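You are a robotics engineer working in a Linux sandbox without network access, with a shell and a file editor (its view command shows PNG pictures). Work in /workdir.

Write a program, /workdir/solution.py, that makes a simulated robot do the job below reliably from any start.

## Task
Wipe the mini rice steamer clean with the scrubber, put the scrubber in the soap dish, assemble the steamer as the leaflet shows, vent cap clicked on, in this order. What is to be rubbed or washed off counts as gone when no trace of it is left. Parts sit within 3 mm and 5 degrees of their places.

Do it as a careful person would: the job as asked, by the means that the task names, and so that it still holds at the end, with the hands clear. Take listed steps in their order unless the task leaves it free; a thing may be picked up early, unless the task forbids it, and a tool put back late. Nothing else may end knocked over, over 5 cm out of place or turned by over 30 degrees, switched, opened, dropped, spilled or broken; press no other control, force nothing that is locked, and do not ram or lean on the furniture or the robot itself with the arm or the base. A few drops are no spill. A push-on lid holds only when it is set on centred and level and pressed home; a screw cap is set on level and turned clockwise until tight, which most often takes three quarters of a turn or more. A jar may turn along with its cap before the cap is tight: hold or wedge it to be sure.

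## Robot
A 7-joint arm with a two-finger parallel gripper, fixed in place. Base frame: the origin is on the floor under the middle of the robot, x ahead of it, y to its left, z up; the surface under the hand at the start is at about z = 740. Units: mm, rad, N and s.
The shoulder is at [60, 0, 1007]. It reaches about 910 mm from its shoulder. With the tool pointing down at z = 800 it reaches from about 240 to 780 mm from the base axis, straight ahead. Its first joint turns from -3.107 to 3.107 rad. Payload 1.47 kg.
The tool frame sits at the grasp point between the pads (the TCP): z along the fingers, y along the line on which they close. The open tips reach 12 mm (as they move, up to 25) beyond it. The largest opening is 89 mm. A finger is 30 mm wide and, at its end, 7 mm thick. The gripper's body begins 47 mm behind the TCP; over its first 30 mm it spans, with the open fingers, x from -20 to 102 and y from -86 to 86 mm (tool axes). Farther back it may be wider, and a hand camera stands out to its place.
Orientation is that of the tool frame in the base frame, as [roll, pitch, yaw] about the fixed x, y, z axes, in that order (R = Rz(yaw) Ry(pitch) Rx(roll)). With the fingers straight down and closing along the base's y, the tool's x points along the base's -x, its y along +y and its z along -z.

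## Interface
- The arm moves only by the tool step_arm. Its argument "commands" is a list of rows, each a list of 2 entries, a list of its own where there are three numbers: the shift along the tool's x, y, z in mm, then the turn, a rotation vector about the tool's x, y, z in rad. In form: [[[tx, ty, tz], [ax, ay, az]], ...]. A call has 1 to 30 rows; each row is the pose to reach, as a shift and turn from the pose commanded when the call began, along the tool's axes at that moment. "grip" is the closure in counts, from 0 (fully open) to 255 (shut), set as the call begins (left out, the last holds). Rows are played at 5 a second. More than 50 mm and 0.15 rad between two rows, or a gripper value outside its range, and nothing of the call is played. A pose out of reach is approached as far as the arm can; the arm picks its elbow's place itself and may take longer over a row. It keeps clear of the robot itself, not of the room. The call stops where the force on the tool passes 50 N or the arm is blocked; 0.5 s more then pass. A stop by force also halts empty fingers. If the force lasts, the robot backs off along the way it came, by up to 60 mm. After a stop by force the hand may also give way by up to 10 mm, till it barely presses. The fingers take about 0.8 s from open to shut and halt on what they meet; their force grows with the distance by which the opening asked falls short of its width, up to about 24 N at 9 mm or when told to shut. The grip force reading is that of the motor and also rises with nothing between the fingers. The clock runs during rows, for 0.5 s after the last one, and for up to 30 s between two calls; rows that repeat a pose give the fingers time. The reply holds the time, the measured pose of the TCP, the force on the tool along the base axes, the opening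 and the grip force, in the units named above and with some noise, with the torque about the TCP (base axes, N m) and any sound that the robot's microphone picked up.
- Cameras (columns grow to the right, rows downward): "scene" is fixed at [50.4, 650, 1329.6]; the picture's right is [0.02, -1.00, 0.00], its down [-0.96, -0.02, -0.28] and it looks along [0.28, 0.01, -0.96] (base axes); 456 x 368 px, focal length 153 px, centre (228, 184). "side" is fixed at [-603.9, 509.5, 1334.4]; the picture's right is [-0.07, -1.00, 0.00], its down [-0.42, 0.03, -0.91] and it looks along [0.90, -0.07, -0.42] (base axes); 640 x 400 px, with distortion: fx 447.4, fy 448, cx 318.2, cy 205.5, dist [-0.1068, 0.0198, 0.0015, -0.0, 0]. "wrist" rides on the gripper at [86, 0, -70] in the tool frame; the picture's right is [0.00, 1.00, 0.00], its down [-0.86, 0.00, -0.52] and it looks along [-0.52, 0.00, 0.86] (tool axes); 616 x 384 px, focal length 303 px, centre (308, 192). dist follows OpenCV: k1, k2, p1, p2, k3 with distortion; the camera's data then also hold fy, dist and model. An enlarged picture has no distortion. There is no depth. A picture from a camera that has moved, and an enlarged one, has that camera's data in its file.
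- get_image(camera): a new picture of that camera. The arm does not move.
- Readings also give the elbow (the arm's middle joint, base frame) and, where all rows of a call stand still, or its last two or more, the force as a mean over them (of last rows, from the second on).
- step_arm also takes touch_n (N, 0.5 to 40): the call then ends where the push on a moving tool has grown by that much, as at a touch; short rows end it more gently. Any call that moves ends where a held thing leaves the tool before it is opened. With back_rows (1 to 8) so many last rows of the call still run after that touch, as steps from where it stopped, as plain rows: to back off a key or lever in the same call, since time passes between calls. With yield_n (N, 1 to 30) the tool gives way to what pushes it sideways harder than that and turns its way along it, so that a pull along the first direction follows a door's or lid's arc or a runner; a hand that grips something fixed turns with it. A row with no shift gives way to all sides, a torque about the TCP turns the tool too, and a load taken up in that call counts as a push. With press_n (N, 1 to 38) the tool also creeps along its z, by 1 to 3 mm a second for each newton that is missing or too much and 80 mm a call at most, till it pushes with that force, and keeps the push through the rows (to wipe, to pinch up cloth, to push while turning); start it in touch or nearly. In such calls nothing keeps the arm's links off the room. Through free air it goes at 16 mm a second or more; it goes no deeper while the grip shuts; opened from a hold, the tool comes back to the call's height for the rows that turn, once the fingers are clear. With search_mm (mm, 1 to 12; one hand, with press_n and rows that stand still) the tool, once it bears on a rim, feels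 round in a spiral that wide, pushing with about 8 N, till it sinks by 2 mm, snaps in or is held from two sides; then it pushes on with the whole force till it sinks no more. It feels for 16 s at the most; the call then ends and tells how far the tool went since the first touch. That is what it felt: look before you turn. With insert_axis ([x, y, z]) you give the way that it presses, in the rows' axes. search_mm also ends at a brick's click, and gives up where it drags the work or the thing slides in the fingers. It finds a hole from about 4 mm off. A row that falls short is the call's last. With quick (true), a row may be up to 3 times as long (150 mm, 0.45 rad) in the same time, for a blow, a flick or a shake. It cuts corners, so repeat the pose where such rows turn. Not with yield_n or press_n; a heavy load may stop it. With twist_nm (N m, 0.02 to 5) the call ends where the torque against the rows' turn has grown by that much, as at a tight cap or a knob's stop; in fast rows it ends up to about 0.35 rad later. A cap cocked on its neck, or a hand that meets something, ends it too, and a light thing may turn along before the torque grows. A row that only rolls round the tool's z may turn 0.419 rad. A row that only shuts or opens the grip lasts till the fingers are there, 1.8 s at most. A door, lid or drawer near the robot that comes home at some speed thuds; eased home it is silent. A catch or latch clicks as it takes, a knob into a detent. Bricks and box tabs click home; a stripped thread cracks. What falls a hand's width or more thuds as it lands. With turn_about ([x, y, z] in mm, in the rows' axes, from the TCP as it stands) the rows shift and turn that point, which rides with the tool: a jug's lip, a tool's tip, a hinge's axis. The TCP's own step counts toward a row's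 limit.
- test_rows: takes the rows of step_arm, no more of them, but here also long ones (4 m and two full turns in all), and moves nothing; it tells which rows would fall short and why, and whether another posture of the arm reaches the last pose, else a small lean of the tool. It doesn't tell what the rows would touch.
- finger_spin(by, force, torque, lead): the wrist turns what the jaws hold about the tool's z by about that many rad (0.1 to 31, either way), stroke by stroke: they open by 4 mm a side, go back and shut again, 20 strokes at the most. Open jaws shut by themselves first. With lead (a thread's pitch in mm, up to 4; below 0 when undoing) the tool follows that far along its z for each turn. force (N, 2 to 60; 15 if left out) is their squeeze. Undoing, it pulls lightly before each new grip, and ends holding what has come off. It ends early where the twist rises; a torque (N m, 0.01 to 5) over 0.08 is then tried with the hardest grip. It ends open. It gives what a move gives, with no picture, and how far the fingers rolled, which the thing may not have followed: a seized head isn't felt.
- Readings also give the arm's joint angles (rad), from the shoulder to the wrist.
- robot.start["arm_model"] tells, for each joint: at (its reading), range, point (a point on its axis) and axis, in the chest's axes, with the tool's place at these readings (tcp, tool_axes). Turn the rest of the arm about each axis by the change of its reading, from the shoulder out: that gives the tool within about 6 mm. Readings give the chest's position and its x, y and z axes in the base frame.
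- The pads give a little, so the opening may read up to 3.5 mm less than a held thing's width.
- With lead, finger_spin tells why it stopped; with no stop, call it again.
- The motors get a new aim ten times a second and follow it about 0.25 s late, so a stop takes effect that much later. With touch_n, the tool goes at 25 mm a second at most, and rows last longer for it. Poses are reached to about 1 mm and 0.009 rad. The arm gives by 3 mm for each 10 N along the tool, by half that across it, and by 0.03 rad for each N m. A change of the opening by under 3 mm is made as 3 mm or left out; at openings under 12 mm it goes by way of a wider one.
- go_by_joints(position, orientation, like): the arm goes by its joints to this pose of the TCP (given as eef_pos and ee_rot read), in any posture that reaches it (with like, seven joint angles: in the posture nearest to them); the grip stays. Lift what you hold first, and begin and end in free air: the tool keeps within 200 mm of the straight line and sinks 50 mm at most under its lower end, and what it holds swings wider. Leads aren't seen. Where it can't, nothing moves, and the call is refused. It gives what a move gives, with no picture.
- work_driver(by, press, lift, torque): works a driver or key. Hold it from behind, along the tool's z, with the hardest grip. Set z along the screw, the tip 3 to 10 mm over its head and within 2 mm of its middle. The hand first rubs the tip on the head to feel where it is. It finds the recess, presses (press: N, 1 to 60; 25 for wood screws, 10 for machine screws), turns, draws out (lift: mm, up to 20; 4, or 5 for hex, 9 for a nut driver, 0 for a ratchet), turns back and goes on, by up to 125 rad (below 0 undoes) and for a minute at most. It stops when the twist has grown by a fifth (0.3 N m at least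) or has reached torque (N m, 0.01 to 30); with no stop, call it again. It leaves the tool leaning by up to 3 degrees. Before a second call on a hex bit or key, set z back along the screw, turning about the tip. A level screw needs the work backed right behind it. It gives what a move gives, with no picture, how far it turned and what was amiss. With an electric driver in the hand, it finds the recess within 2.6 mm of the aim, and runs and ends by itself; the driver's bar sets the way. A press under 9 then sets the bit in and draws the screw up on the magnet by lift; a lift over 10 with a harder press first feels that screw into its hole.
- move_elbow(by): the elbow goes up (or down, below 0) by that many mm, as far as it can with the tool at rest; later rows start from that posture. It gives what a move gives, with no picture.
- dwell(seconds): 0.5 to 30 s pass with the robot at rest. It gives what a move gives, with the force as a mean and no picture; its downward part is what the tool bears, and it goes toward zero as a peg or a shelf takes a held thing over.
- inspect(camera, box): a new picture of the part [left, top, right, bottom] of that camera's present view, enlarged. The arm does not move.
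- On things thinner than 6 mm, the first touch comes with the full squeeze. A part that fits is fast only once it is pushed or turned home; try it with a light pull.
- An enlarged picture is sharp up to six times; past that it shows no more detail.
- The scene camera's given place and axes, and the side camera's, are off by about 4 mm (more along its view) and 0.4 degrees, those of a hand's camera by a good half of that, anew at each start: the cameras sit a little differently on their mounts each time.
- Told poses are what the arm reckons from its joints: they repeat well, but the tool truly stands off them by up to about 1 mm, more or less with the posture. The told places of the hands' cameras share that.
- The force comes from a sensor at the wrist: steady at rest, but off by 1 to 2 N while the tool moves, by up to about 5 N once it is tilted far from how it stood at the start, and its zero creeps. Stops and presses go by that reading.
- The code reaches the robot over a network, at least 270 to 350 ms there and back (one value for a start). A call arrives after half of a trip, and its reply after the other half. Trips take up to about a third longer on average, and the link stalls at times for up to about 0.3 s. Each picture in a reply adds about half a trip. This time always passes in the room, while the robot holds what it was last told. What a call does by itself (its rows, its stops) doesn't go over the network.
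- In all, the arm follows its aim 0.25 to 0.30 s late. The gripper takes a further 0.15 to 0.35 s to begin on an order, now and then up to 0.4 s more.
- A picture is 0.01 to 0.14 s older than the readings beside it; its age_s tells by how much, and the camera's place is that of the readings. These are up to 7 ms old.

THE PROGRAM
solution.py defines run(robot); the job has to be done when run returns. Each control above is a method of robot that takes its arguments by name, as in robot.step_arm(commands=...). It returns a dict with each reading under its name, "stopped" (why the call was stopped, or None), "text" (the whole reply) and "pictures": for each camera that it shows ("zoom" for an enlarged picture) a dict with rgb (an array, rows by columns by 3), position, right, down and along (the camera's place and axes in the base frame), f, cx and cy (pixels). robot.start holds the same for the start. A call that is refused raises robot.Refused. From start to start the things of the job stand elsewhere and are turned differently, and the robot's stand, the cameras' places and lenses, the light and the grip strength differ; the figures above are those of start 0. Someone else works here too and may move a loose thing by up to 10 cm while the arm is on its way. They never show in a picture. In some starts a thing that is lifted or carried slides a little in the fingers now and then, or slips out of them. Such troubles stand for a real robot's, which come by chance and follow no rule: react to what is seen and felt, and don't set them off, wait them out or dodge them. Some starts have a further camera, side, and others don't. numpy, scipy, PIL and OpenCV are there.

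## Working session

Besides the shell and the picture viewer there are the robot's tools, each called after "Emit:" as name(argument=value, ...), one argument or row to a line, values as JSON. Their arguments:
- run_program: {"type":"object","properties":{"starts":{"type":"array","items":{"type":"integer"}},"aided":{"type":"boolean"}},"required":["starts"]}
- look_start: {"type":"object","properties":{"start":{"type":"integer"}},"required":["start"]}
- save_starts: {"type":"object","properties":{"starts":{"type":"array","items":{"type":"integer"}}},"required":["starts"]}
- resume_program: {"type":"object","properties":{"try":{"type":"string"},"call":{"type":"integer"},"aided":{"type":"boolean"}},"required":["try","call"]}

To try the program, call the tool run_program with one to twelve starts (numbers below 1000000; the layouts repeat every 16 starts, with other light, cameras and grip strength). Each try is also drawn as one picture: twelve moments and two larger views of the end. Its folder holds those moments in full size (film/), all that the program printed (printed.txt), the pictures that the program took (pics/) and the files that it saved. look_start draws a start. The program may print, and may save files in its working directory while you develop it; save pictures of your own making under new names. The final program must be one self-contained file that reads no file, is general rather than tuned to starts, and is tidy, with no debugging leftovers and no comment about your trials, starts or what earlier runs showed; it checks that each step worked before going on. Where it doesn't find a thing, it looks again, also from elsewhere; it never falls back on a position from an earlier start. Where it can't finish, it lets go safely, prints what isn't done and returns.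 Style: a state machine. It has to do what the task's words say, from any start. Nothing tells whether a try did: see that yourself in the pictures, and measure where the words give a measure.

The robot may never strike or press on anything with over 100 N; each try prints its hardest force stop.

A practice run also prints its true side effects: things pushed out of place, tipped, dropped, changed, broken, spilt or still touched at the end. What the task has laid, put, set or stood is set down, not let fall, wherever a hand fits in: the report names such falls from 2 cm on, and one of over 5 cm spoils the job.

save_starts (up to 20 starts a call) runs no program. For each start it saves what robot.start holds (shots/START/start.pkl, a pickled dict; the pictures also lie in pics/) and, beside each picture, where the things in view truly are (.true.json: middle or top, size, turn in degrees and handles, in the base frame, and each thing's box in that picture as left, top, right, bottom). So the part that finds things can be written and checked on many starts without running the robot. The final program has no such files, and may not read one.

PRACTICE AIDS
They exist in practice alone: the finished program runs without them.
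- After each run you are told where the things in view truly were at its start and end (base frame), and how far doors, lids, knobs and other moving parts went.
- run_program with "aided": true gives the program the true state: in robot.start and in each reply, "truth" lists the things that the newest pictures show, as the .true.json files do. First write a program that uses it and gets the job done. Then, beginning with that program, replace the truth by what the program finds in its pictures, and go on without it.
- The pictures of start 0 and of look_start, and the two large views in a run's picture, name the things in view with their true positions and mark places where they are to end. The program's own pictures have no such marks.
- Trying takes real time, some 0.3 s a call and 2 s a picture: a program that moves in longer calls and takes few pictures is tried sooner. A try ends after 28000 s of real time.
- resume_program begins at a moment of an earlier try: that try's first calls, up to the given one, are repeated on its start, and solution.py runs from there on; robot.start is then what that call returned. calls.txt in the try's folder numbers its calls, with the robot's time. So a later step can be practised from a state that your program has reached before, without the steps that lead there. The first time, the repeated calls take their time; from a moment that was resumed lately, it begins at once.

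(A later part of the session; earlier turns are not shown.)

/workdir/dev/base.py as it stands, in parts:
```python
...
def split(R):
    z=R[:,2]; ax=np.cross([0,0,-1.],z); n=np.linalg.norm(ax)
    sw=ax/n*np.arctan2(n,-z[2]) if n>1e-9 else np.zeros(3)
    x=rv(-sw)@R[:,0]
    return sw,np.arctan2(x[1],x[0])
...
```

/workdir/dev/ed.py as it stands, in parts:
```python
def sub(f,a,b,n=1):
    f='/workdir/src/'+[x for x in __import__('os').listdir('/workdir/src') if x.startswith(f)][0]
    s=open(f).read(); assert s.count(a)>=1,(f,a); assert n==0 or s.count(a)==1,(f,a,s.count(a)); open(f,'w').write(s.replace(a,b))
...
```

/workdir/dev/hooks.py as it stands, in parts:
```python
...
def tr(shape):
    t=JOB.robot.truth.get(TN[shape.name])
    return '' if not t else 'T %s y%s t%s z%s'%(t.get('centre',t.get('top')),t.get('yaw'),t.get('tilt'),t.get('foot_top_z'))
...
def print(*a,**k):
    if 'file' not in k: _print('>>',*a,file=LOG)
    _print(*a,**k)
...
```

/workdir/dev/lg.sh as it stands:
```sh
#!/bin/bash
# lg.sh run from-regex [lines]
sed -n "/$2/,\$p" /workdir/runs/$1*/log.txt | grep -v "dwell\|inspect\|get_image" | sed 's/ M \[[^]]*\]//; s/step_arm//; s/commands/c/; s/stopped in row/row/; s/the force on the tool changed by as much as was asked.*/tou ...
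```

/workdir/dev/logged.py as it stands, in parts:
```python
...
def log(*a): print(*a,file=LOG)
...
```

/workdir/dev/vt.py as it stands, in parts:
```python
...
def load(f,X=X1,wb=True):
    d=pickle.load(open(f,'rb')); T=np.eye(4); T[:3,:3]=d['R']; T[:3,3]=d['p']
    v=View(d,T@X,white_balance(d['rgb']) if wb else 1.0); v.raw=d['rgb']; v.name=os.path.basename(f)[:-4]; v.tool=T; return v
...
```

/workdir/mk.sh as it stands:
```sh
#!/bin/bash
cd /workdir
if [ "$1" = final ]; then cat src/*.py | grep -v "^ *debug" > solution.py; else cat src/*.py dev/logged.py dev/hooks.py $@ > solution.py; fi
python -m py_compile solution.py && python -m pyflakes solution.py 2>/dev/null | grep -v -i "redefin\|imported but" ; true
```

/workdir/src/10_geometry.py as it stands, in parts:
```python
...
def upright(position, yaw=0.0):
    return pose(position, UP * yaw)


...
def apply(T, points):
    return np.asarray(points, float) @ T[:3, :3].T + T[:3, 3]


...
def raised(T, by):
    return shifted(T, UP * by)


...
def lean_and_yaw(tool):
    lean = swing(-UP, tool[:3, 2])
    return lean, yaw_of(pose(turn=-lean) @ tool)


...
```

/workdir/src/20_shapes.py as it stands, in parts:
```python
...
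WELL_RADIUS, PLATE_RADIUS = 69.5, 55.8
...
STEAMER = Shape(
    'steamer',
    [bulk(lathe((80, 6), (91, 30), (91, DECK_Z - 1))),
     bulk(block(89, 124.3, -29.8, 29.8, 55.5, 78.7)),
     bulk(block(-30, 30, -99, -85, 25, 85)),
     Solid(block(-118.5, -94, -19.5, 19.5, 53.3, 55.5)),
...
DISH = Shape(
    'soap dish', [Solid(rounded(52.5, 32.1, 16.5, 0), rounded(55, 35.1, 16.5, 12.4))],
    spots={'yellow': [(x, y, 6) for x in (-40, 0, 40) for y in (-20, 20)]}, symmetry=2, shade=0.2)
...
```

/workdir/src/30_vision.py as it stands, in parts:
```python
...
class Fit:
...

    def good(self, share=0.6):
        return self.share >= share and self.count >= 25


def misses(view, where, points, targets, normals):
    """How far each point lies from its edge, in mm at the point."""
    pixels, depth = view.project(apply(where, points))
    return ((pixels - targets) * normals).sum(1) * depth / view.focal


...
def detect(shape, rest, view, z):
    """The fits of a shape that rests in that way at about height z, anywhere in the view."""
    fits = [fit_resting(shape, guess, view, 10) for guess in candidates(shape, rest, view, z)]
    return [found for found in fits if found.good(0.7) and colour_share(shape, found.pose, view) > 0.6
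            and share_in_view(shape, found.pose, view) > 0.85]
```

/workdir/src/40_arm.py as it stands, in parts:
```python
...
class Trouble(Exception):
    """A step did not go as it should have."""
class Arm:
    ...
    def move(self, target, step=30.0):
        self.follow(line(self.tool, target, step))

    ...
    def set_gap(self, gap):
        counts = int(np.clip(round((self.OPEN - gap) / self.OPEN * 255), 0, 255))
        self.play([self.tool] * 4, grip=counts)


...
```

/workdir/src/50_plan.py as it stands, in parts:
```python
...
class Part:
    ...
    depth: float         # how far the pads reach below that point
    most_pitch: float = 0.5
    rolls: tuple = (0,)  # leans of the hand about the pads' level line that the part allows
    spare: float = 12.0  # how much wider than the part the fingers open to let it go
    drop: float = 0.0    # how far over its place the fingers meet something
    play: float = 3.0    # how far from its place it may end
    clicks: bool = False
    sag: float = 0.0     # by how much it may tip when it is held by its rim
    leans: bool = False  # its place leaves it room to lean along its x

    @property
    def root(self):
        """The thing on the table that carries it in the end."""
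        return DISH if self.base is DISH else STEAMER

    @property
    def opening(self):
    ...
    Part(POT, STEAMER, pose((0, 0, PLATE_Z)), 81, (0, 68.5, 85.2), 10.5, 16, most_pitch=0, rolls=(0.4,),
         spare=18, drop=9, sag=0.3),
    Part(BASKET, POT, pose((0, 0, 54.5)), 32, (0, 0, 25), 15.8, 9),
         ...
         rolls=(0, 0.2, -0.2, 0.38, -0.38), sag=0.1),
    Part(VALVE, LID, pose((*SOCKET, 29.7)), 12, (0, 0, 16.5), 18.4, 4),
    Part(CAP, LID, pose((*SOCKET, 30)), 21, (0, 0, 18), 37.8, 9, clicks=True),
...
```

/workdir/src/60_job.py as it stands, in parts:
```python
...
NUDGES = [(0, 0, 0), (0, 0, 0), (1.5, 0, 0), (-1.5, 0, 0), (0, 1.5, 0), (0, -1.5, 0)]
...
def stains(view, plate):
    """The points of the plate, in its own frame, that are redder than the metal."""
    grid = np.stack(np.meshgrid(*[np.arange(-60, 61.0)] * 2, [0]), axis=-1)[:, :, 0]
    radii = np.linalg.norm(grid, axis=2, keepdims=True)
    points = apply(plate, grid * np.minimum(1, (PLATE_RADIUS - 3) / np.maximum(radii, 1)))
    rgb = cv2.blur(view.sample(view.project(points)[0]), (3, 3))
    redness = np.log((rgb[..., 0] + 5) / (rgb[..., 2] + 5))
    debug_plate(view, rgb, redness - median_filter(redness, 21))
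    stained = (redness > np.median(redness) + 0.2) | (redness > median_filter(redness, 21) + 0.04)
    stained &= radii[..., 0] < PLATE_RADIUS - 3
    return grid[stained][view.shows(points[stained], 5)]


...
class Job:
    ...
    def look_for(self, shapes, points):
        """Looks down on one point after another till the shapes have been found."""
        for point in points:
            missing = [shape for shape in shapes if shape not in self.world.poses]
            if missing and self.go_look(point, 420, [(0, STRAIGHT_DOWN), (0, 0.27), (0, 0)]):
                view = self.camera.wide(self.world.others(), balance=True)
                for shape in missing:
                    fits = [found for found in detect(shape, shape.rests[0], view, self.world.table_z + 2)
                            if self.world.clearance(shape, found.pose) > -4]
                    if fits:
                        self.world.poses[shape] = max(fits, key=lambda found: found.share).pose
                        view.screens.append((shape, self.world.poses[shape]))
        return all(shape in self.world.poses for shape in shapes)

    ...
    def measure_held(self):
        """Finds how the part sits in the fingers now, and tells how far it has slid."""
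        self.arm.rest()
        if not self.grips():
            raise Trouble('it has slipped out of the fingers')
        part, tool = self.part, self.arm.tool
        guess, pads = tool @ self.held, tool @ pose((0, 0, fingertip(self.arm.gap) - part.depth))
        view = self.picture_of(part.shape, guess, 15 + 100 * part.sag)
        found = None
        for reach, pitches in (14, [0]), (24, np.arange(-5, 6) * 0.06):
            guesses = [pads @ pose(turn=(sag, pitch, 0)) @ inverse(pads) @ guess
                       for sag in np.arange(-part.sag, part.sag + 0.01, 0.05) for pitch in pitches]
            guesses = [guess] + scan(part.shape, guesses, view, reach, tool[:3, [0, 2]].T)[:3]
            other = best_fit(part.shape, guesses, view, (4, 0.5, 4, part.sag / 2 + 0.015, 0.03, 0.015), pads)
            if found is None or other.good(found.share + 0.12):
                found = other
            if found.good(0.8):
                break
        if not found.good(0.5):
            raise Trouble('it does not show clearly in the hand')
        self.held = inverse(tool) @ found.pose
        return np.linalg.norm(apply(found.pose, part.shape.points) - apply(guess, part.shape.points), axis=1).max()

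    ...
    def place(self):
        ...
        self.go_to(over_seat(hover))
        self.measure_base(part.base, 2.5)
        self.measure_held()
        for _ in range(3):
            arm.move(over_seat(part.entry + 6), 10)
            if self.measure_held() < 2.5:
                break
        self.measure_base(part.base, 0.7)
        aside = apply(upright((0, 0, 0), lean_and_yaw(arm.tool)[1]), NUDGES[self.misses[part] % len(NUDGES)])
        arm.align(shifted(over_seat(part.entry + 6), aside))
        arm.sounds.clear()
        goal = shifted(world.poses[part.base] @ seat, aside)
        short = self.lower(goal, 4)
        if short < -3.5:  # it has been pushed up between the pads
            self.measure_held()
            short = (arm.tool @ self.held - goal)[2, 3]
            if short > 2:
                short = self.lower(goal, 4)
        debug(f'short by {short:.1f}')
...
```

View /workdir/v/a.png

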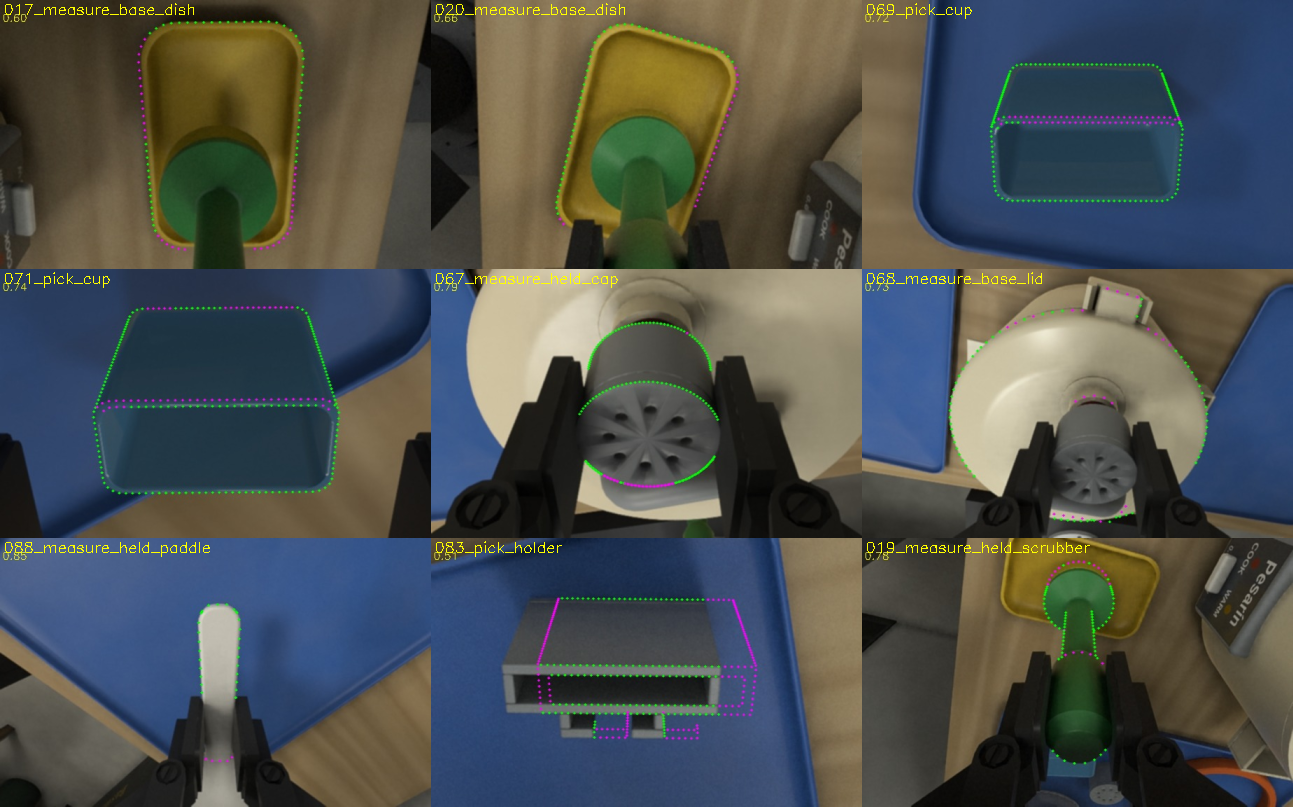

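```bash
cd /workdir && dev/lg.sh 020_start27 '== place vent cap call 273' 30 200; dev/lg.sh 020_start30 '== place paddle holder call 308' 32 200
```

```text
== place vent cap call 273
 274 521s {c: 13} [367.8, 482.2, 1003.8] F [-0.4, 0.2, -0.2] gap 37.6 
 275 522s {c: 2} [367.0, 481.5, 980.5] F [-0.1, 0.1, -0.3] gap 37.6 
FIT 067_measure_base_lid 0.88 n90 [338.5 451.3 903. ] y-42.6 t0.0 d [-0. -0.2 -0. ] [ 0. 0. -0.1] T [343.0, 456.0, 903.0] y-43.0 t0 z[871.0, 934.0]
FIT 068_measure_held_cap 0.94 n182 [366.7 481.3 960.9] y47.6 t0.1 d [-0.3 0.4 0.1] [-0.1 -0.3 -0. ] T [367.0, 482.0, 961.0] y88.0 t0 z[948.0, 975.0]
 279 526s {c: 2} [367.1, 482.1, 961.8] F [-0.1, 0.2, -0.4] gap 37.6 
FIT 069_measure_held_cap 0.91 n182 [366.8 481.7 941.8] y47.6 t0.1 d [ 0.1 -0. -0.1] [ 0. 0. -0.] T [367.0, 482.0, 942.0] y88.0 t0 z[928.0, 956.0]
FIT 070_measure_base_lid 0.77 n94 [338.4 451.3 902.8] y-42.6 t0.0 d [-0.2 0. -0.1] [ 0. 0. -0.] T [343.0, 456.0, 903.0] y-43.0 t0 z[871.0, 934.0]
 283 531s {c: 12, touch_n: 4} [367.2, 482.9, 944.4] F [-0.8, -0.1, -0.4] gap 37.6 q [ 0.74 0.38 0.32 1.64 -0.13 1.15 0. ] STOP row 8: touch
## vent cap short by 10.1
!! Trouble(it does not go into its place)
>> place (vent cap): it does not go into its place
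== recover vent cap call 283
 285 534s {c: 3} [366.2, 482.9, 1002.1] F [-0.3, 0.2, -0.7] gap 37.6 
== place vent cap call 285
 286 536s {c: 1} [367.6, 481.8, 980.4] F [-0.1, -0.1, -0.5] gap 37.6 
FIT 071_measure_base_lid 0.91 n90 [338.9 451.5 903. ] y-42.4 t0.0 d [0.5 0.2 0.2] [0. 0. 0.2] T [343.0, 457.0, 903.0] y-43.0 t0 z[871.0, 934.0]
FIT 072_measure_held_cap 0.95 n181 [367.7 481.7 960.8] y47.5 t0.3 d [-0.1 0. 0. ] [-0. -0.1 -0. ] T [368.0, 482.0, 961.0] y88.0 t1 z[947.0, 975.0]
 290 540s {c: 2} [366.8, 483.2, 961.3] F [-0.3, 0.3, -0.2] gap 37.6 
FIT 073_measure_held_cap 0.93 n182 [366.8 483.2 941.7] y47.5 t0.3 d [ 0. -0. -0.] [ 0. 0.1 -0. ] T [367.0, 484.0, 942.0] y88.0 t1 z[928.0, 955.0]
FIT 074_measure_base_lid 0.79 n90 [338.7 451.7 903. ] y-42.4 t0.0 d [-0.1 0.2 0. ] [0. 0. 0.] T [343.0, 457.0, 903.0] y-43.0 t0 z[871.0, 934.0]
 294 545s {c: 11, touch_n: 4} [367.0, 482.6, 935.5] F [-0.5, 0.1, 0.7] gap 37.6 q [ 0.74 0.38 0.32 1.66 -0.13 1.12 0. ] STOP row 11: touch
## vent cap short by 1.0
 295 547s {c: 4, grip: 112} [367.0, 482.6, 935.5] F [-0.2, 0.1, -0.1] gap 49.9 
== push vent cap call 295
 296 548s {c: 1} [367.3, 482.3, 962.7] F [-0.1, 0.0, -0.4] gap 49.9 
 297 551s {c: 4, grip: 221} [367.4, 482.6, 963.7] F [-0.4, 0.1, 0.0] gap 12.0 
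 298 552s {c: 1} [367.3, 482.5, 961.2] F [-0.1, 0.2, 0.0] gap 12.0 
 299 553s {c: 1} [366.7, 481.6, 962.5] F [-0.1, 0.2, 0.1] gap 12.0 
 301 556s {c: 7, touch_n: 3} [367.0, 482.6, 954.2] F [0.1, 0.4, 0.5] gap 12.0 q [ 0.73 0.37 0.32 1.62 -0.13 1.17 -0. ] STOP heard: snap | row 6: touch
== place paddle holder call 308
 309 594s {c: 14} [306.1, 553.2, 1025.0] F [-0.8, -0.1, -0.2] gap 60.1 
 310 596s {c: 6} [308.3, 553.5, 916.2] F [-0.5, -0.4, -0.2] gap 60.1 
FIT 080_measure_base_steamer 1.00 n26 [386.4 475.6 809.5] y-44.7 t0.0 d [0.5 0.5 0.1] [0. 0. 0.1] T [388.0, 474.0, 812.0] y-45.0 t0 z[740.0, 884.0]
FIT 081_measure_held_holder 0.93 n236 [311.3 550.1 888.9] y-45.1 t0.5 d [ 0.2 -0.1 -0.3] [ 0. -0.4 -0. ] T [311.0, 550.0, 890.0] y-45.0 t0 z[862.0, 917.0]
 314 600s {c: 2} [307.8, 553.5, 897.6] F [-0.7, -0.2, -0.1] gap 60.1 
FIT 082_measure_held_holder 0.93 n237 [310.8 550.7 870.6] y-44.6 t0.3 d [ 0.1 -0. -0.1] [ 0. -0. -0.] T [310.0, 551.0, 871.0] y-45.0 t1 z[844.0, 899.0]
FIT 083_measure_base_steamer 0.95 n22 [386.3 475.9 809.5] y-44.8 t0.0 d [-0.1 0.3 0.1] [ 0. 0. -0.1] T [388.0, 474.0, 812.0] y-45.0 t0 z[740.0, 884.0]
 318 607s {c: 18, touch_n: 4} [307.5, 553.8, 855.9] F [-0.7, -0.3, 0.8] gap 60.1 q [ 1.33 0.57 -0.23 1.59 0.16 0.99 -1.31] STOP row 17: touch
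## paddle holder short by 5.1
!! Trouble(it does not go into its place)
>> place (paddle holder): it does not go into its place
== recover paddle holder call 318
 320 611s {c: 9} [308.2, 553.5, 1023.4] F [-0.4, -0.8, -0.2] gap 60.1 
== place paddle holder call 320
 321 613s {c: 4} [307.4, 553.6, 917.2] F [-0.5, -0.4, -0.1] gap 60.1 
FIT 084_measure_base_steamer 1.00 n26 [385.8 475.8 809.6] y-44.9 t0.0 d [-0.5 0.2 0.1] [ 0. 0. -0.2] T [388.0, 474.0, 812.0] y-45.0 t0 z[740.0, 884.0]
FIT 085_measure_held_holder 0.95 n244 [310.5 550.3 884.1] y-44.9 t0.3 d [-0.3 -0. 5.8] [ 0. 0.3 -0.2] T [310.0, 550.0, 885.0] y-45.0 t1 z[857.0, 913.0]
 325 617s {c: 2} [307.3, 554.6, 903.5] F [-0.7, -0.3, -0.5] gap 60.1 
FIT 086_measure_held_holder 0.94 n244 [310.3 551.5 870.7] y-44.9 t0.2 d [ 0. -0. -0.1] [-0. -0.1 -0. ] T [310.0, 552.0, 871.0] y-45.0 t1 z[844.0, 899.0]
FIT 087_measure_base_steamer 0.95 n21 [385.7 476. 809.6] y-45.0 t0.0 d [-0.2 0.2 0.1] [ 0. 0. -0.1] T [388.0, 474.0, 812.0] y-45.0 t0 z[740.0, 884.0]
 329 624s {c: 18, touch_n: 4} [307.6, 554.3, 855.7] F [-0.9, -0.4, 0.4] gap 60.1 q [ 1.33 0.58 -0.23 1.59 0.15 0.99 -1.3 ] STOP row 18: touch
## paddle holder short by -0.9
 330 626s {c: 4, grip: 50} [307.6, 554.3, 855.7] F [-0.9, -0.4, -0.1] gap 71.3 
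== check paddle holder call 330
 331 627s {c: 2} [307.4, 552.7, 909.8] F [-0.8, -0.2, 0.0] gap 71.3 
FIT 088_check_holder 1.00 n268 [311. 551. 822.8] y-44.9 t0.4 d [ 0.5 0.1 -0.8] [-0.3 -0.3 0. ] T [311.0, 551.0, 823.0] y-45.0 t0 z[796.0, 851.0]
## paddle holder away 0.5,-0.8 [-105.9 0.4 54.7] [ 0. -0.4 0. ] 1.0
== choose paddle holder call 333
== pick paddle call 333
 334 637s {c: 4, grip: 147} [307.4, 553.1, 910.5] F [-0.5, -0.4, 0.2] gap 37.1 
 335 639s {c: 5} [307.3, 553.1, 993.0] F [-0.9, -0.5, -0.5] gap 37.1 
```

```bash
cd /workdir && grep -ho "soap dish \[[^]]*\]" runs/02[01]*/log.txt | awk '{print $NF}' | sort | uniq -c; grep -ho "steamer \[[^]]*\]" runs/02[01]*/log.txt | grep "74\|73" | awk '{print $NF}' | sort | uniq -c | head; cat dev/ed.py; cat dev/job.py
```

```text
      4 742.]
     10 743.]
      4 744.]
      3 740.]
     15 741.]
def sub(f,a,b,n=1):
    f='/workdir/src/'+[x for x in __import__('os').listdir('/workdir/src') if x.startswith(f)][0]
    s=open(f).read(); assert s.count(a)>=1,(f,a); assert n==0 or s.count(a)==1,(f,a,s.count(a)); open(f,'w').write(s.replace(a,b))
def cut(f,a,b,new):
    f='/workdir/src/'+[x for x in __import__('os').listdir('/workdir/src') if x.startswith(f)][0]
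    s=open(f).read(); assert s.count(a)==1,(a,s.count(a)); i=s.index(a); j=s.index(b,i+1) if b else len(s); open(f,'w').write(s[:i]+new+s[j:])
exec(open('/workdir/dev/ov.py').read())
import io
_src=open('/workdir/dev/hooks.py').read(); exec(_src[_src.index('def _load'):_src.index('for _s in State')])
def loadjob(run,call):
    f=glob.glob(f'/workdir/runs/{run}*/st/{call}.pkl')[0]; return _load(open(f,'rb').read(),None,{})
```

```bash
cd /workdir && grep -h "measure_base_dish" runs/02[01]*/log.txt | cut -c1-120 | awk 'NR%2==0' | head -18; python - <<'E'
import json,glob
for f in sorted(glob.glob('shots/*/pics/*true.json')):
    for t in json.load(open(f))['things']:
        if t['name']=='soap dish': print(f.split('/')[1],t['size'],t['foot_top_z'],end='; ')
E
echo; sed -n '/^def tune/,/^def [a-su-z]/p' dev/ov.py | head -50; grep -n "^def " dev/ov.py
```

```text
FIT 020_measure_base_dish 1.00 n65 [257.5 344.2 747.9] y47.5 t0.0 d [-0.1 -0.3 -0.8] [ 0.  0. -0.] T [257.0, 344.0, 744.
FIT 020_measure_base_dish 1.00 n87 [277.5  95.2 748.1] y52.3 t0.0 d [ 0.1 -0.  -0.9] [0. 0. 0.] T [277.0, 95.0, 744.0] y
FIT 020_measure_base_dish 0.66 n87 [335.3   9.7 749.7] y90.9 t0.0 d [-0.1 -0.  -0.5] [0. 0. 0.] T [335.0, 10.0, 744.0] y
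FIT 020_measure_base_dish 1.00 n73 [304.6 304.8 746.7] y162.7 t0.0 d [-0.2 -0.1 -0.5] [ 0.  0. -0.] T [304.0, 305.0, 744
FIT 020_measure_base_dish 0.66 n74 [197.2 341.9 749.8] y125.3 t0.0 d [-0.2 -0.1 -0.2] [ 0.  0. -0.] T [197.0, 342.0, 744
FIT 020_measure_base_dish 0.76 n67 [241.7 351.4 749.4] y59.6 t0.0 d [ 0.  -0.1 -0.1] [ 0.  0. -0.] T [242.0, 351.0, 744.
FIT 020_measure_base_dish 1.00 n71 [341.4 273.1 747.3] y156.4 t0.0 d [-0.   0.  -0.8] [ 0.  0. -0.] T [342.0, 274.0, 744
FIT 020_measure_base_dish 1.00 n88 [275.9 -47.5 747.7] y104.3 t0.0 d [ 0.   0.2 -1.2] [ 0.  0. -0.] T [276.0, -47.0, 744
FIT 020_measure_base_dish 1.00 n89 [279.7 -12.4 748.2] y165.5 t0.0 d [-0.5 -0.3 -1.2] [0. 0. 0.] T [280.0, -13.0, 744.0]
FIT 020_measure_base_dish 1.00 n88 [346.6  52.3 747. ] y86.2 t0.0 d [-0.4 -0.2 -1.1] [ 0.   0.  -0.1] T [347.0, 52.0, 74
FIT 021_measure_base_dish 1.00 n88 [256.4 282.6 747.4] y47.0 t0.0 d [-0.1  0.2 -0.3] [0. 0. 0.] T [257.0, 283.0, 744.0] 
FIT 020_measure_base_dish 1.00 n71 [299.1 316.7 747.6] y-42.8 t0.0 d [-0.2 -0.2 -0.9] [ 0.   0.  -0.1] T [299.0, 317.0, 
FIT 020_measure_base_dish 0.95 n79 [227.1 296.7 748.5] y120.8 t0.0 d [ 0.3 -0.1 -0.7] [0.  0.  0.1] T [227.0, 297.0, 744
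FIT 020_measure_base_dish 0.68 n71 [274.6 352.3 750.4] y138.7 t0.0 d [-0.3  0.3 -0.2] [ 0.  0. -0.] T [275.0, 352.0, 744
FIT 020_measure_base_dish 1.00 n89 [315.5 214.4 747.5] y156.1 t0.0 d [-0.1 -0.1 -0.6] [0.  0.  0.1] T [316.0, 214.0, 744
FIT 020_measure_base_dish 1.00 n90 [359.6 183.  747.2] y162.9 t0.0 d [-0.4  0.3 -0.3] [0.  0.  0.1] T [360.0, 183.0, 744
FIT 020_measure_base_dish 1.00 n65 [256.8 344.5 746.6] y47.9 t0.0 d [ 0.1  0.2 -0.5] [0. 0. 0.] T [257.0, 344.0, 744.0] 
FIT 020_measure_base_dish 1.00 n85 [277.1  95.1 747.1] y52.9 t0.0 d [ 0.3 -0.2 -0.9] [ 0.   0.  -0.1] T [277.0, 95.0, 74
10 [110.0, 70.0, 14.0] [740.0, 754.0]; 10 [110.0, 70.0, 14.0] [740.0, 754.0]; 10 [110.0, 70.0, 14.0] [740.0, 754.0]; 12 [110.0, 70.0, 14.0] [740.0, 754.0]; 12 [110.0, 70.0, 14.0] [740.0, 754.0]; 12 [110.0, 70.0, 14.0] [740.0, 754.0]; 15 [110.0, 70.0, 14.0] [740.0, 754.0]; 15 [110.0, 70.0, 14.0] [740.0, 754.0]; 15 [110.0, 70.0, 14.0] [740.0, 754.0]; 3 [110.0, 70.0, 14.0] [740.0, 754.0]; 3 [110.0, 70.0, 14.0] [740.0, 754.0]; 3 [110.0, 70.0, 14.0] [740.0, 754.0]; 4 [110.0, 70.0, 14.0] [740.0, 754.0]; 4 [110.0, 70.0, 14.0] [740.0, 754.0]; 4 [110.0, 70.0, 14.0] [740.0, 754.0]; 6 [110.0, 70.0, 14.0] [740.0, 754.0]; 6 [110.0, 70.0, 14.0] [740.0, 754.0]; 6 [110.0, 70.0, 14.0] [740.0, 754.0]; 
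def tune(mk,p,D,steps,centre,iters=3,sig=.5):
    "coordinate descent: edge agreement plus closeness to the truth"
    def one(S,v,d):
        g=shifted(d['pose'],d['T']-apply(d['pose'],centre)) if 'start' not in d else d['start']
        f=fit(S,g,[v],(1,1,1,.01,.01,.02),1.5); m=match(S,f.pose,v,1.0)
        r=np.abs(misses(v,f.pose,*m[:3])); r[~m[3]]=1
        e=apply(f.pose,centre)-d['T']; d['e']=e
        return np.mean(r**2/(r**2+.25**2))*10+np.minimum(((e/sig)**2).sum(),9)*.25
    def cost(p):
        S=mk(p); return np.mean([one(S,v,d) for v,d in D])
    p=np.array(p,float); steps=np.array(steps,float); c=cost(p); print('start',c)
    for it in range(iters):
        for i in np.flatnonzero(steps):
            for s in (1,-1):
                moved=False
                while True:
                    q=p.copy(); q[i]+=s*steps[i]; c2=cost(q)
                    if c2<c-1e-3: p,c,moved=q,c2,True
                    else: break
                if moved: break
        print(p,round(c,3),flush=True); steps*=.6
    return p
3:def loadov(f):
7:def ovs(run,pat): return [loadov(f) for f in sorted(glob.glob(f'/workdir/runs/{run}*/ov/{pat}*.pkl'))]
9:def runpic(run,name):
13:def withtruth(runs,pat):
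22:def tune(mk,p,D,steps,centre,iters=3,sig=.5):
```

```bash
cd /workdir && python - <<'E'
exec(open('dev/ed.py').read())
sub('60',"""    stained &= radii[..., 0] < PLATE_RADIUS - 3
""","""    stained &= radii[..., 0] < PLATE_RADIUS - 3
    stained &= rgb[..., 0] > 0.93 * median_filter(rgb[..., 0], 9)  # not the dark groove in the plate
""")
sub('60',"""                    fits = [found for found in detect(shape, shape.rests[0], view, self.world.table_z + 2)
""","""                    z = self.world.table_z + 2 * (shape not in (STEAMER, DISH))  # parts may be on a tray
                    fits = [found for found in detect(shape, shape.rests[0], view, z)
""")
sub('30',"""    def good(self, share=0.6):
        return self.share >= share and self.count >= 25""","""    def good(self, share=0.6, count=25):
        return self.share >= share and self.count >= count""")
sub('60',"""            if found is None or other.good(found.share + 0.12):
                found = other
            if found.good(0.8):
                break
        if not found.good(0.5):""","""            if found is None or other.good(found.share + 0.12, 15):
                found = other
            if found.good(0.8, 15):
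                break
        if not found.good(0.5, 15):""")
sub('50',"""    leans: bool = False""","""    creep: float = 0.0   # how far it shifts along its y as the fingers open
    leans: bool = False""")
sub('50',"spare=18, drop=9, sag=0.3),","spare=18, drop=9, sag=0.3, creep=0.8),")
sub('50',"(0, 0, 16.5), 18.4, 4),","(0, 0, 16.5), 18.4, 8, drop=3),")
sub('60',"""        aside = apply(upright((0, 0, 0), lean_and_yaw(arm.tool)[1]), NUDGES[self.misses[part] % len(NUDGES)])
""","""        aside = apply(upright((0, 0, 0), lean_and_yaw(arm.tool)[1]), NUDGES[self.misses[part] % len(NUDGES)])
        aside -= part.creep * (world.poses[part.base] @ seat)[:3, 1]
""")
E
cat > dev/drop.py <<'E'
# dev only: lets each listed part fall once
_rise=Job.rise
def _drop(self):
    n=self.part.shape.name if self.part else ''
    if self.held is not None and DROP.get(n):
        h=DROP[n].pop(0); a=self.arm
        low=apply(a.tool@self.held,self.part.shape.points)[:,2].min()-self.world.table_z-3
        a.move(raised(a.tool,h-low)); a.set_gap(a.gap+5); a.set_gap(0)
        r=self.robot.get_image(camera='scene'); log('DROPPED',n,h,tr(self.part.shape))
        raise Trouble('dropped by the test')
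    _rise(self)
Job.rise=_drop
E
echo "DROP={n:[28] for n in TN}" > dev/x.py; ./mk.sh dev/drop.py dev/x.py
```

```text
(no output)
```

Emit:
run_program(
  starts=[34,35,36,37],
  aided=true,
)

```text
start 34: the program ran to its end; ended at 1253 s after 644 calls; force stops 0; side effects: none; picture: runs/022_start34/film.png
truly, at the start (base frame, mm): scrubber middle [598.0, 208.0, 809.0], turned 90.0 degrees; mini rice steamer middle [522.0, 12.0, 812.0], turned -97.0 degrees; wand dish top [335.0, 10.0, 744.0], turned -90.0 degrees; mini steamer pot middle [365.0, 255.0, 787.0], turned 90.0 degrees; steam basket middle [374.0, -355.0, 761.0], turned 90.0 degrees; sealing ring middle [555.0, -260.0, 752.0], turned 90.0 degrees; mini steamer lid middle [535.0, 351.0, 776.0], turned 28.0 degrees; steam valve middle [398.0, 395.0, 754.0], turned 90.0 degrees; drip cup middle [328.0, -125.0, 764.0], turned 18.0 degrees; paddle holder middle [319.0, 392.0, 771.0], turned -15.0 degrees; mini rice paddle middle [554.0, -400.0, 750.0], turned 39.0 degrees; vent cap middle [417.0, -235.0, 757.0], turned 90.0 degrees
truly, at the end (base frame, mm): scrubber middle [336.0, 10.0, 809.0], turned -45.0 degrees; mini rice steamer middle [522.0, 12.0, 812.0], turned -97.0 degrees; wand dish top [335.0, 10.0, 744.0], turned -90.0 degrees; mini steamer pot middle [521.0, 14.0, 829.0], turned -6.0 degrees; steam basket middle [522.0, 14.0, 858.0], turned 128.0 degrees; sealing ring middle [521.0, 15.0, 870.0], turned 114.0 degrees; mini steamer lid middle [528.0, 14.0, 903.0], turned -97.0 degrees; steam valve middle [564.0, 9.0, 911.0], turned 39.0 degrees; drip cup middle [508.0, -92.0, 824.0], turned -97.0 degrees; paddle holder middle [534.0, 121.0, 823.0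], turned -96.0 degrees; mini rice paddle middle [535.0, 125.0, 880.0], turned -96.0 degrees; vent cap middle [563.0, 10.0, 915.0], turned 123.0 degrees; dish tray middle [460.0, 310.0, 746.0], turned -90.0 degrees; leaflet middle [838.0, 123.0, 873.0], turned -75.0 degrees; soap dish middle [335.0, 10.0, 747.0], turned -90.0 degrees
pick (scrubber): dropped by the test
pick (pot): dropped by the test
pick (basket): dropped by the test
pick (sealing ring): dropped by the test
pick (lid): dropped by the test
pick (valve): dropped by the test
pick (vent cap): dropped by the test
pick (drip cup): dropped by the test
pick (paddle holder): dropped by the test
pick (paddle): dropped by the test
The steamer is clean and assembled.

start 35: the program ran to its end; ended at 859 s after 494 calls; force stops 0; side effects: none; picture: runs/022_start35/film.png
truly, at the start (base frame, mm): scrubber middle [369.0, 650.0, 809.0], turned 137.0 degrees; mini rice steamer middle [424.0, 438.0, 812.0], turned -45.0 degrees; wand dish top [304.0, 305.0, 744.0], turned 162.0 degrees; mini steamer pot middle [176.0, 511.0, 787.0], turned 137.0 degrees; steam basket middle [580.0, 64.0, 761.0], turned 133.0 degrees; sealing ring middle [649.0, 257.0, 752.0], turned 133.0 degrees; mini steamer lid middle [221.0, 701.0, 776.0], turned 75.0 degrees; steam valve middle [96.0, 630.0, 754.0], turned 137.0 degrees; drip cup middle [400.0, 228.0, 764.0], turned -140.0 degrees; paddle holder middle [45.0, 570.0, 771.0], turned 32.0 degrees; mini rice paddle middle [743.0, 153.0, 750.0], turned 81.0 degrees; vent cap middle [481.0, 131.0, 757.0], turned -14.0 degrees
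truly, at the end (base frame, mm): scrubber middle [459.0, 471.0, 851.0], turned 104.0 degrees; mini rice steamer middle [424.0, 438.0, 812.0], turned -45.0 degrees; wand dish top [304.0, 305.0, 744.0], turned 162.0 degrees; mini steamer pot middle [176.0, 511.0, 787.0], turned 137.0 degrees; steam basket middle [580.0, 64.0, 761.0], turned 133.0 degrees; sealing ring middle [649.0, 257.0, 752.0], turned 133.0 degrees; mini steamer lid middle [221.0, 701.0, 776.0], turned 75.0 degrees; steam valve middle [96.0, 630.0, 754.0], turned 137.0 degrees; drip cup middle [400.0, 228.0, 764.0], turned -140.0 degrees; paddle holder middle [45.0, 570.0, 771.0], turned 32.0 degrees; mini rice paddle middle [743.0, 153.0, 750.0], turned 81.0 degrees; vent cap middle [481.0, 131.0, 757.0], turned -14.0 degrees; dish tray middle [200.0, 618.0, 746.0], turned -43.0 degrees; soap dish middle [304.0, 305.0, 747.0], turned 162.0 degrees
pick (scrubber): dropped by the test
wipe (scrubber): it does not show clearly in the hand
wipe (scrubber): it does not show clearly in the hand
wipe (scrubber): stopped in row 3: the held thing left the tool; the commanded pose is now the measured one
search (scrubber): not to be seen
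search (scrubber): not to be seen
search (scrubber): not to be seen
search (scrubber): not to be seen
search (scrubber): not to be seen
search (scrubber): not to be seen
search (scrubber): not to be seen
search (scrubber): not to be seen
search (scrubber): not to be seen
search (scrubber): not to be seen
search (scrubber): not to be seen
Not done: wiping the steamer, placing the scrubber, placing the pot, placing the basket, placing the sealing ring, placing the lid, placing the valve, placing the vent cap, placing the drip cup, placing the paddle holder, placing the paddle

start 36: the program ran to its end; ended at 999 s after 553 calls; force stops 0; side effects: dish wand was dropped, not set down; picture: runs/022_start36/film.png
truly, at the start (base frame, mm): scrubber middle [338.0, 627.0, 809.0], turned 131.0 degrees; mini rice steamer middle [419.0, 446.0, 812.0], turned -46.0 degrees; wand dish top [342.0, 274.0, 744.0], turned 156.0 degrees; mini steamer pot middle [131.0, 510.0, 787.0], turned 131.0 degrees; steam basket middle [571.0, 83.0, 761.0], turned 135.0 degrees; sealing ring middle [631.0, 278.0, 752.0], turned 135.0 degrees; mini steamer lid middle [196.0, 694.0, 776.0], turned 69.0 degrees; steam valve middle [64.0, 638.0, 754.0], turned 131.0 degrees; drip cup middle [448.0, 158.0, 768.0], turned 35.0 degrees; paddle holder middle [7.0, 583.0, 771.0], turned 26.0 degrees; mini rice paddle middle [730.0, 179.0, 750.0], turned 83.0 degrees; vent cap middle [516.0, 198.0, 757.0], turned 135.0 degrees; soap dish middle [342.0, 274.0, 747.0], turned 156.0 degrees
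truly, at the end (base frame, mm): scrubber middle [225.0, 348.0, 758.0], turned 146.0 degrees; mini rice steamer middle [419.0, 446.0, 812.0], turned -46.0 degrees; wand dish top [342.0, 274.0, 744.0], turned 156.0 degrees; mini steamer pot middle [131.0, 510.0, 787.0], turned 131.0 degrees; steam basket middle [571.0, 83.0, 761.0], turned 135.0 degrees; sealing ring middle [631.0, 278.0, 752.0], turned 135.0 degrees; mini steamer lid middle [196.0, 694.0, 776.0], turned 69.0 degrees; steam valve middle [64.0, 638.0, 754.0], turned 131.0 degrees; drip cup middle [448.0, 158.0, 768.0], turned 35.0 degrees; paddle holder middle [7.0, 583.0, 771.0], turned 26.0 degrees; mini rice paddle middle [730.0, 179.0, 750.0], turned 83.0 degrees; vent cap middle [516.0, 198.0, 757.0], turned 135.0 degrees; dish tray middle [601.0, 191.0, 746.0], turned -45.0 degrees; soap dish middle [342.0, 274.0, 747.0], turned 156.0 degrees
pick (scrubber): dropped by the test
wipe (scrubber): stopped in row 5: the held thing left the tool; the commanded pose is now the measured one
search (scrubber): not to be seen
search (scrubber): not to be seen
search (scrubber): not to be seen
search (scrubber): not to be seen
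search (scrubber): not to be seen
search (scrubber): not to be seen
search (scrubber): not to be seen
search (scrubber): not to be seen
search (scrubber): not to be seen
search (scrubber): not to be seen
search (scrubber): not to be seen
search (scrubber): not to be seen
search (scrubber): not to be seen
Not done: wiping the steamer, placing the scrubber, placing the pot, placing the basket, placing the sealing ring, placing the lid, placing the valve, placing the vent cap, placing the drip cup, placing the paddle holder, placing the paddle

start 37: the program ran to its end; ended at 1185 s after 628 calls; force stops 0; side effects: dish wand was dropped, not set down; picture: runs/022_start37/film.png
truly, at the start (base frame, mm): scrubber middle [541.0, 105.0, 809.0], turned 91.0 degrees; mini rice steamer middle [451.0, -85.0, 812.0], turned -92.0 degrees; wand dish top [276.0, -47.0, 744.0], turned -76.0 degrees; mini steamer pot middle [307.0, 149.0, 787.0], turned 91.0 degrees; steam basket middle [327.0, -447.0, 761.0], turned 87.0 degrees; sealing ring middle [513.0, -363.0, 752.0], turned 87.0 degrees; mini steamer lid middle [476.0, 248.0, 776.0], turned 29.0 degrees; steam valve middle [338.0, 290.0, 754.0], turned 91.0 degrees; drip cup middle [296.0, -197.0, 764.0], turned 99.0 degrees; paddle holder middle [260.0, 285.0, 771.0], turned -14.0 degrees; mini rice paddle middle [505.0, -503.0, 750.0], turned 36.0 degrees; vent cap middle [350.0, -333.0, 757.0], turned -126.0 degrees; dish tray middle [401.0, 206.0, 746.0], turned -89.0 degrees; soap dish middle [276.0, -47.0, 747.0], turned -76.0 degrees
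truly, at the end (base frame, mm): scrubber middle [291.0, 57.0, 761.0], turned 65.0 degrees; mini rice steamer middle [451.0, -85.0, 812.0], turned -92.0 degrees; wand dish top [276.0, -47.0, 744.0], turned -76.0 degrees; mini steamer pot middle [307.0, 150.0, 787.0], turned 91.0 degrees; steam basket middle [327.0, -447.0, 761.0], turned 87.0 degrees; sealing ring middle [513.0, -363.0, 752.0], turned 87.0 degrees; mini steamer lid middle [476.0, 248.0, 776.0], turned 29.0 degrees; steam valve middle [338.0, 290.0, 754.0], turned 91.0 degrees; drip cup middle [296.0, -197.0, 764.0], turned 99.0 degrees; paddle holder middle [260.0, 285.0, 771.0], turned -14.0 degrees; mini rice paddle middle [505.0, -503.0, 750.0], turned 36.0 degrees; vent cap middle [350.0, -333.0, 757.0], turned -126.0 degrees; soap dish middle [276.0, -47.0, 747.0], turned -76.0 degrees; leaflet middle [774.0, -76.0, 873.0], turned -91.0 degrees; dish tray middle [401.0, 206.0, 746.0], turned -89.0 degrees
pick (scrubber): dropped by the test
place (scrubber): stopped in row 9: the held thing left the tool; the commanded pose is now the measured one
search (scrubber): not to be seen
search (scrubber): not to be seen
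search (scrubber): not to be seen
search (scrubber): not to be seen
search (scrubber): not to be seen
search (scrubber): not to be seen
search (scrubber): not to be seen
search (scrubber): not to be seen
search (scrubber): not to be seen
search (scrubber): not to be seen
search (scrubber): not to be seen
search (scrubber): not to be seen
search (scrubber): not to be seen
Not done: placing the scrubber, placing the pot, placing the basket, placing the sealing ring, placing the lid, placing the valve, placing the vent cap, placing the drip cup, placing the paddle holder, placing the paddle
```

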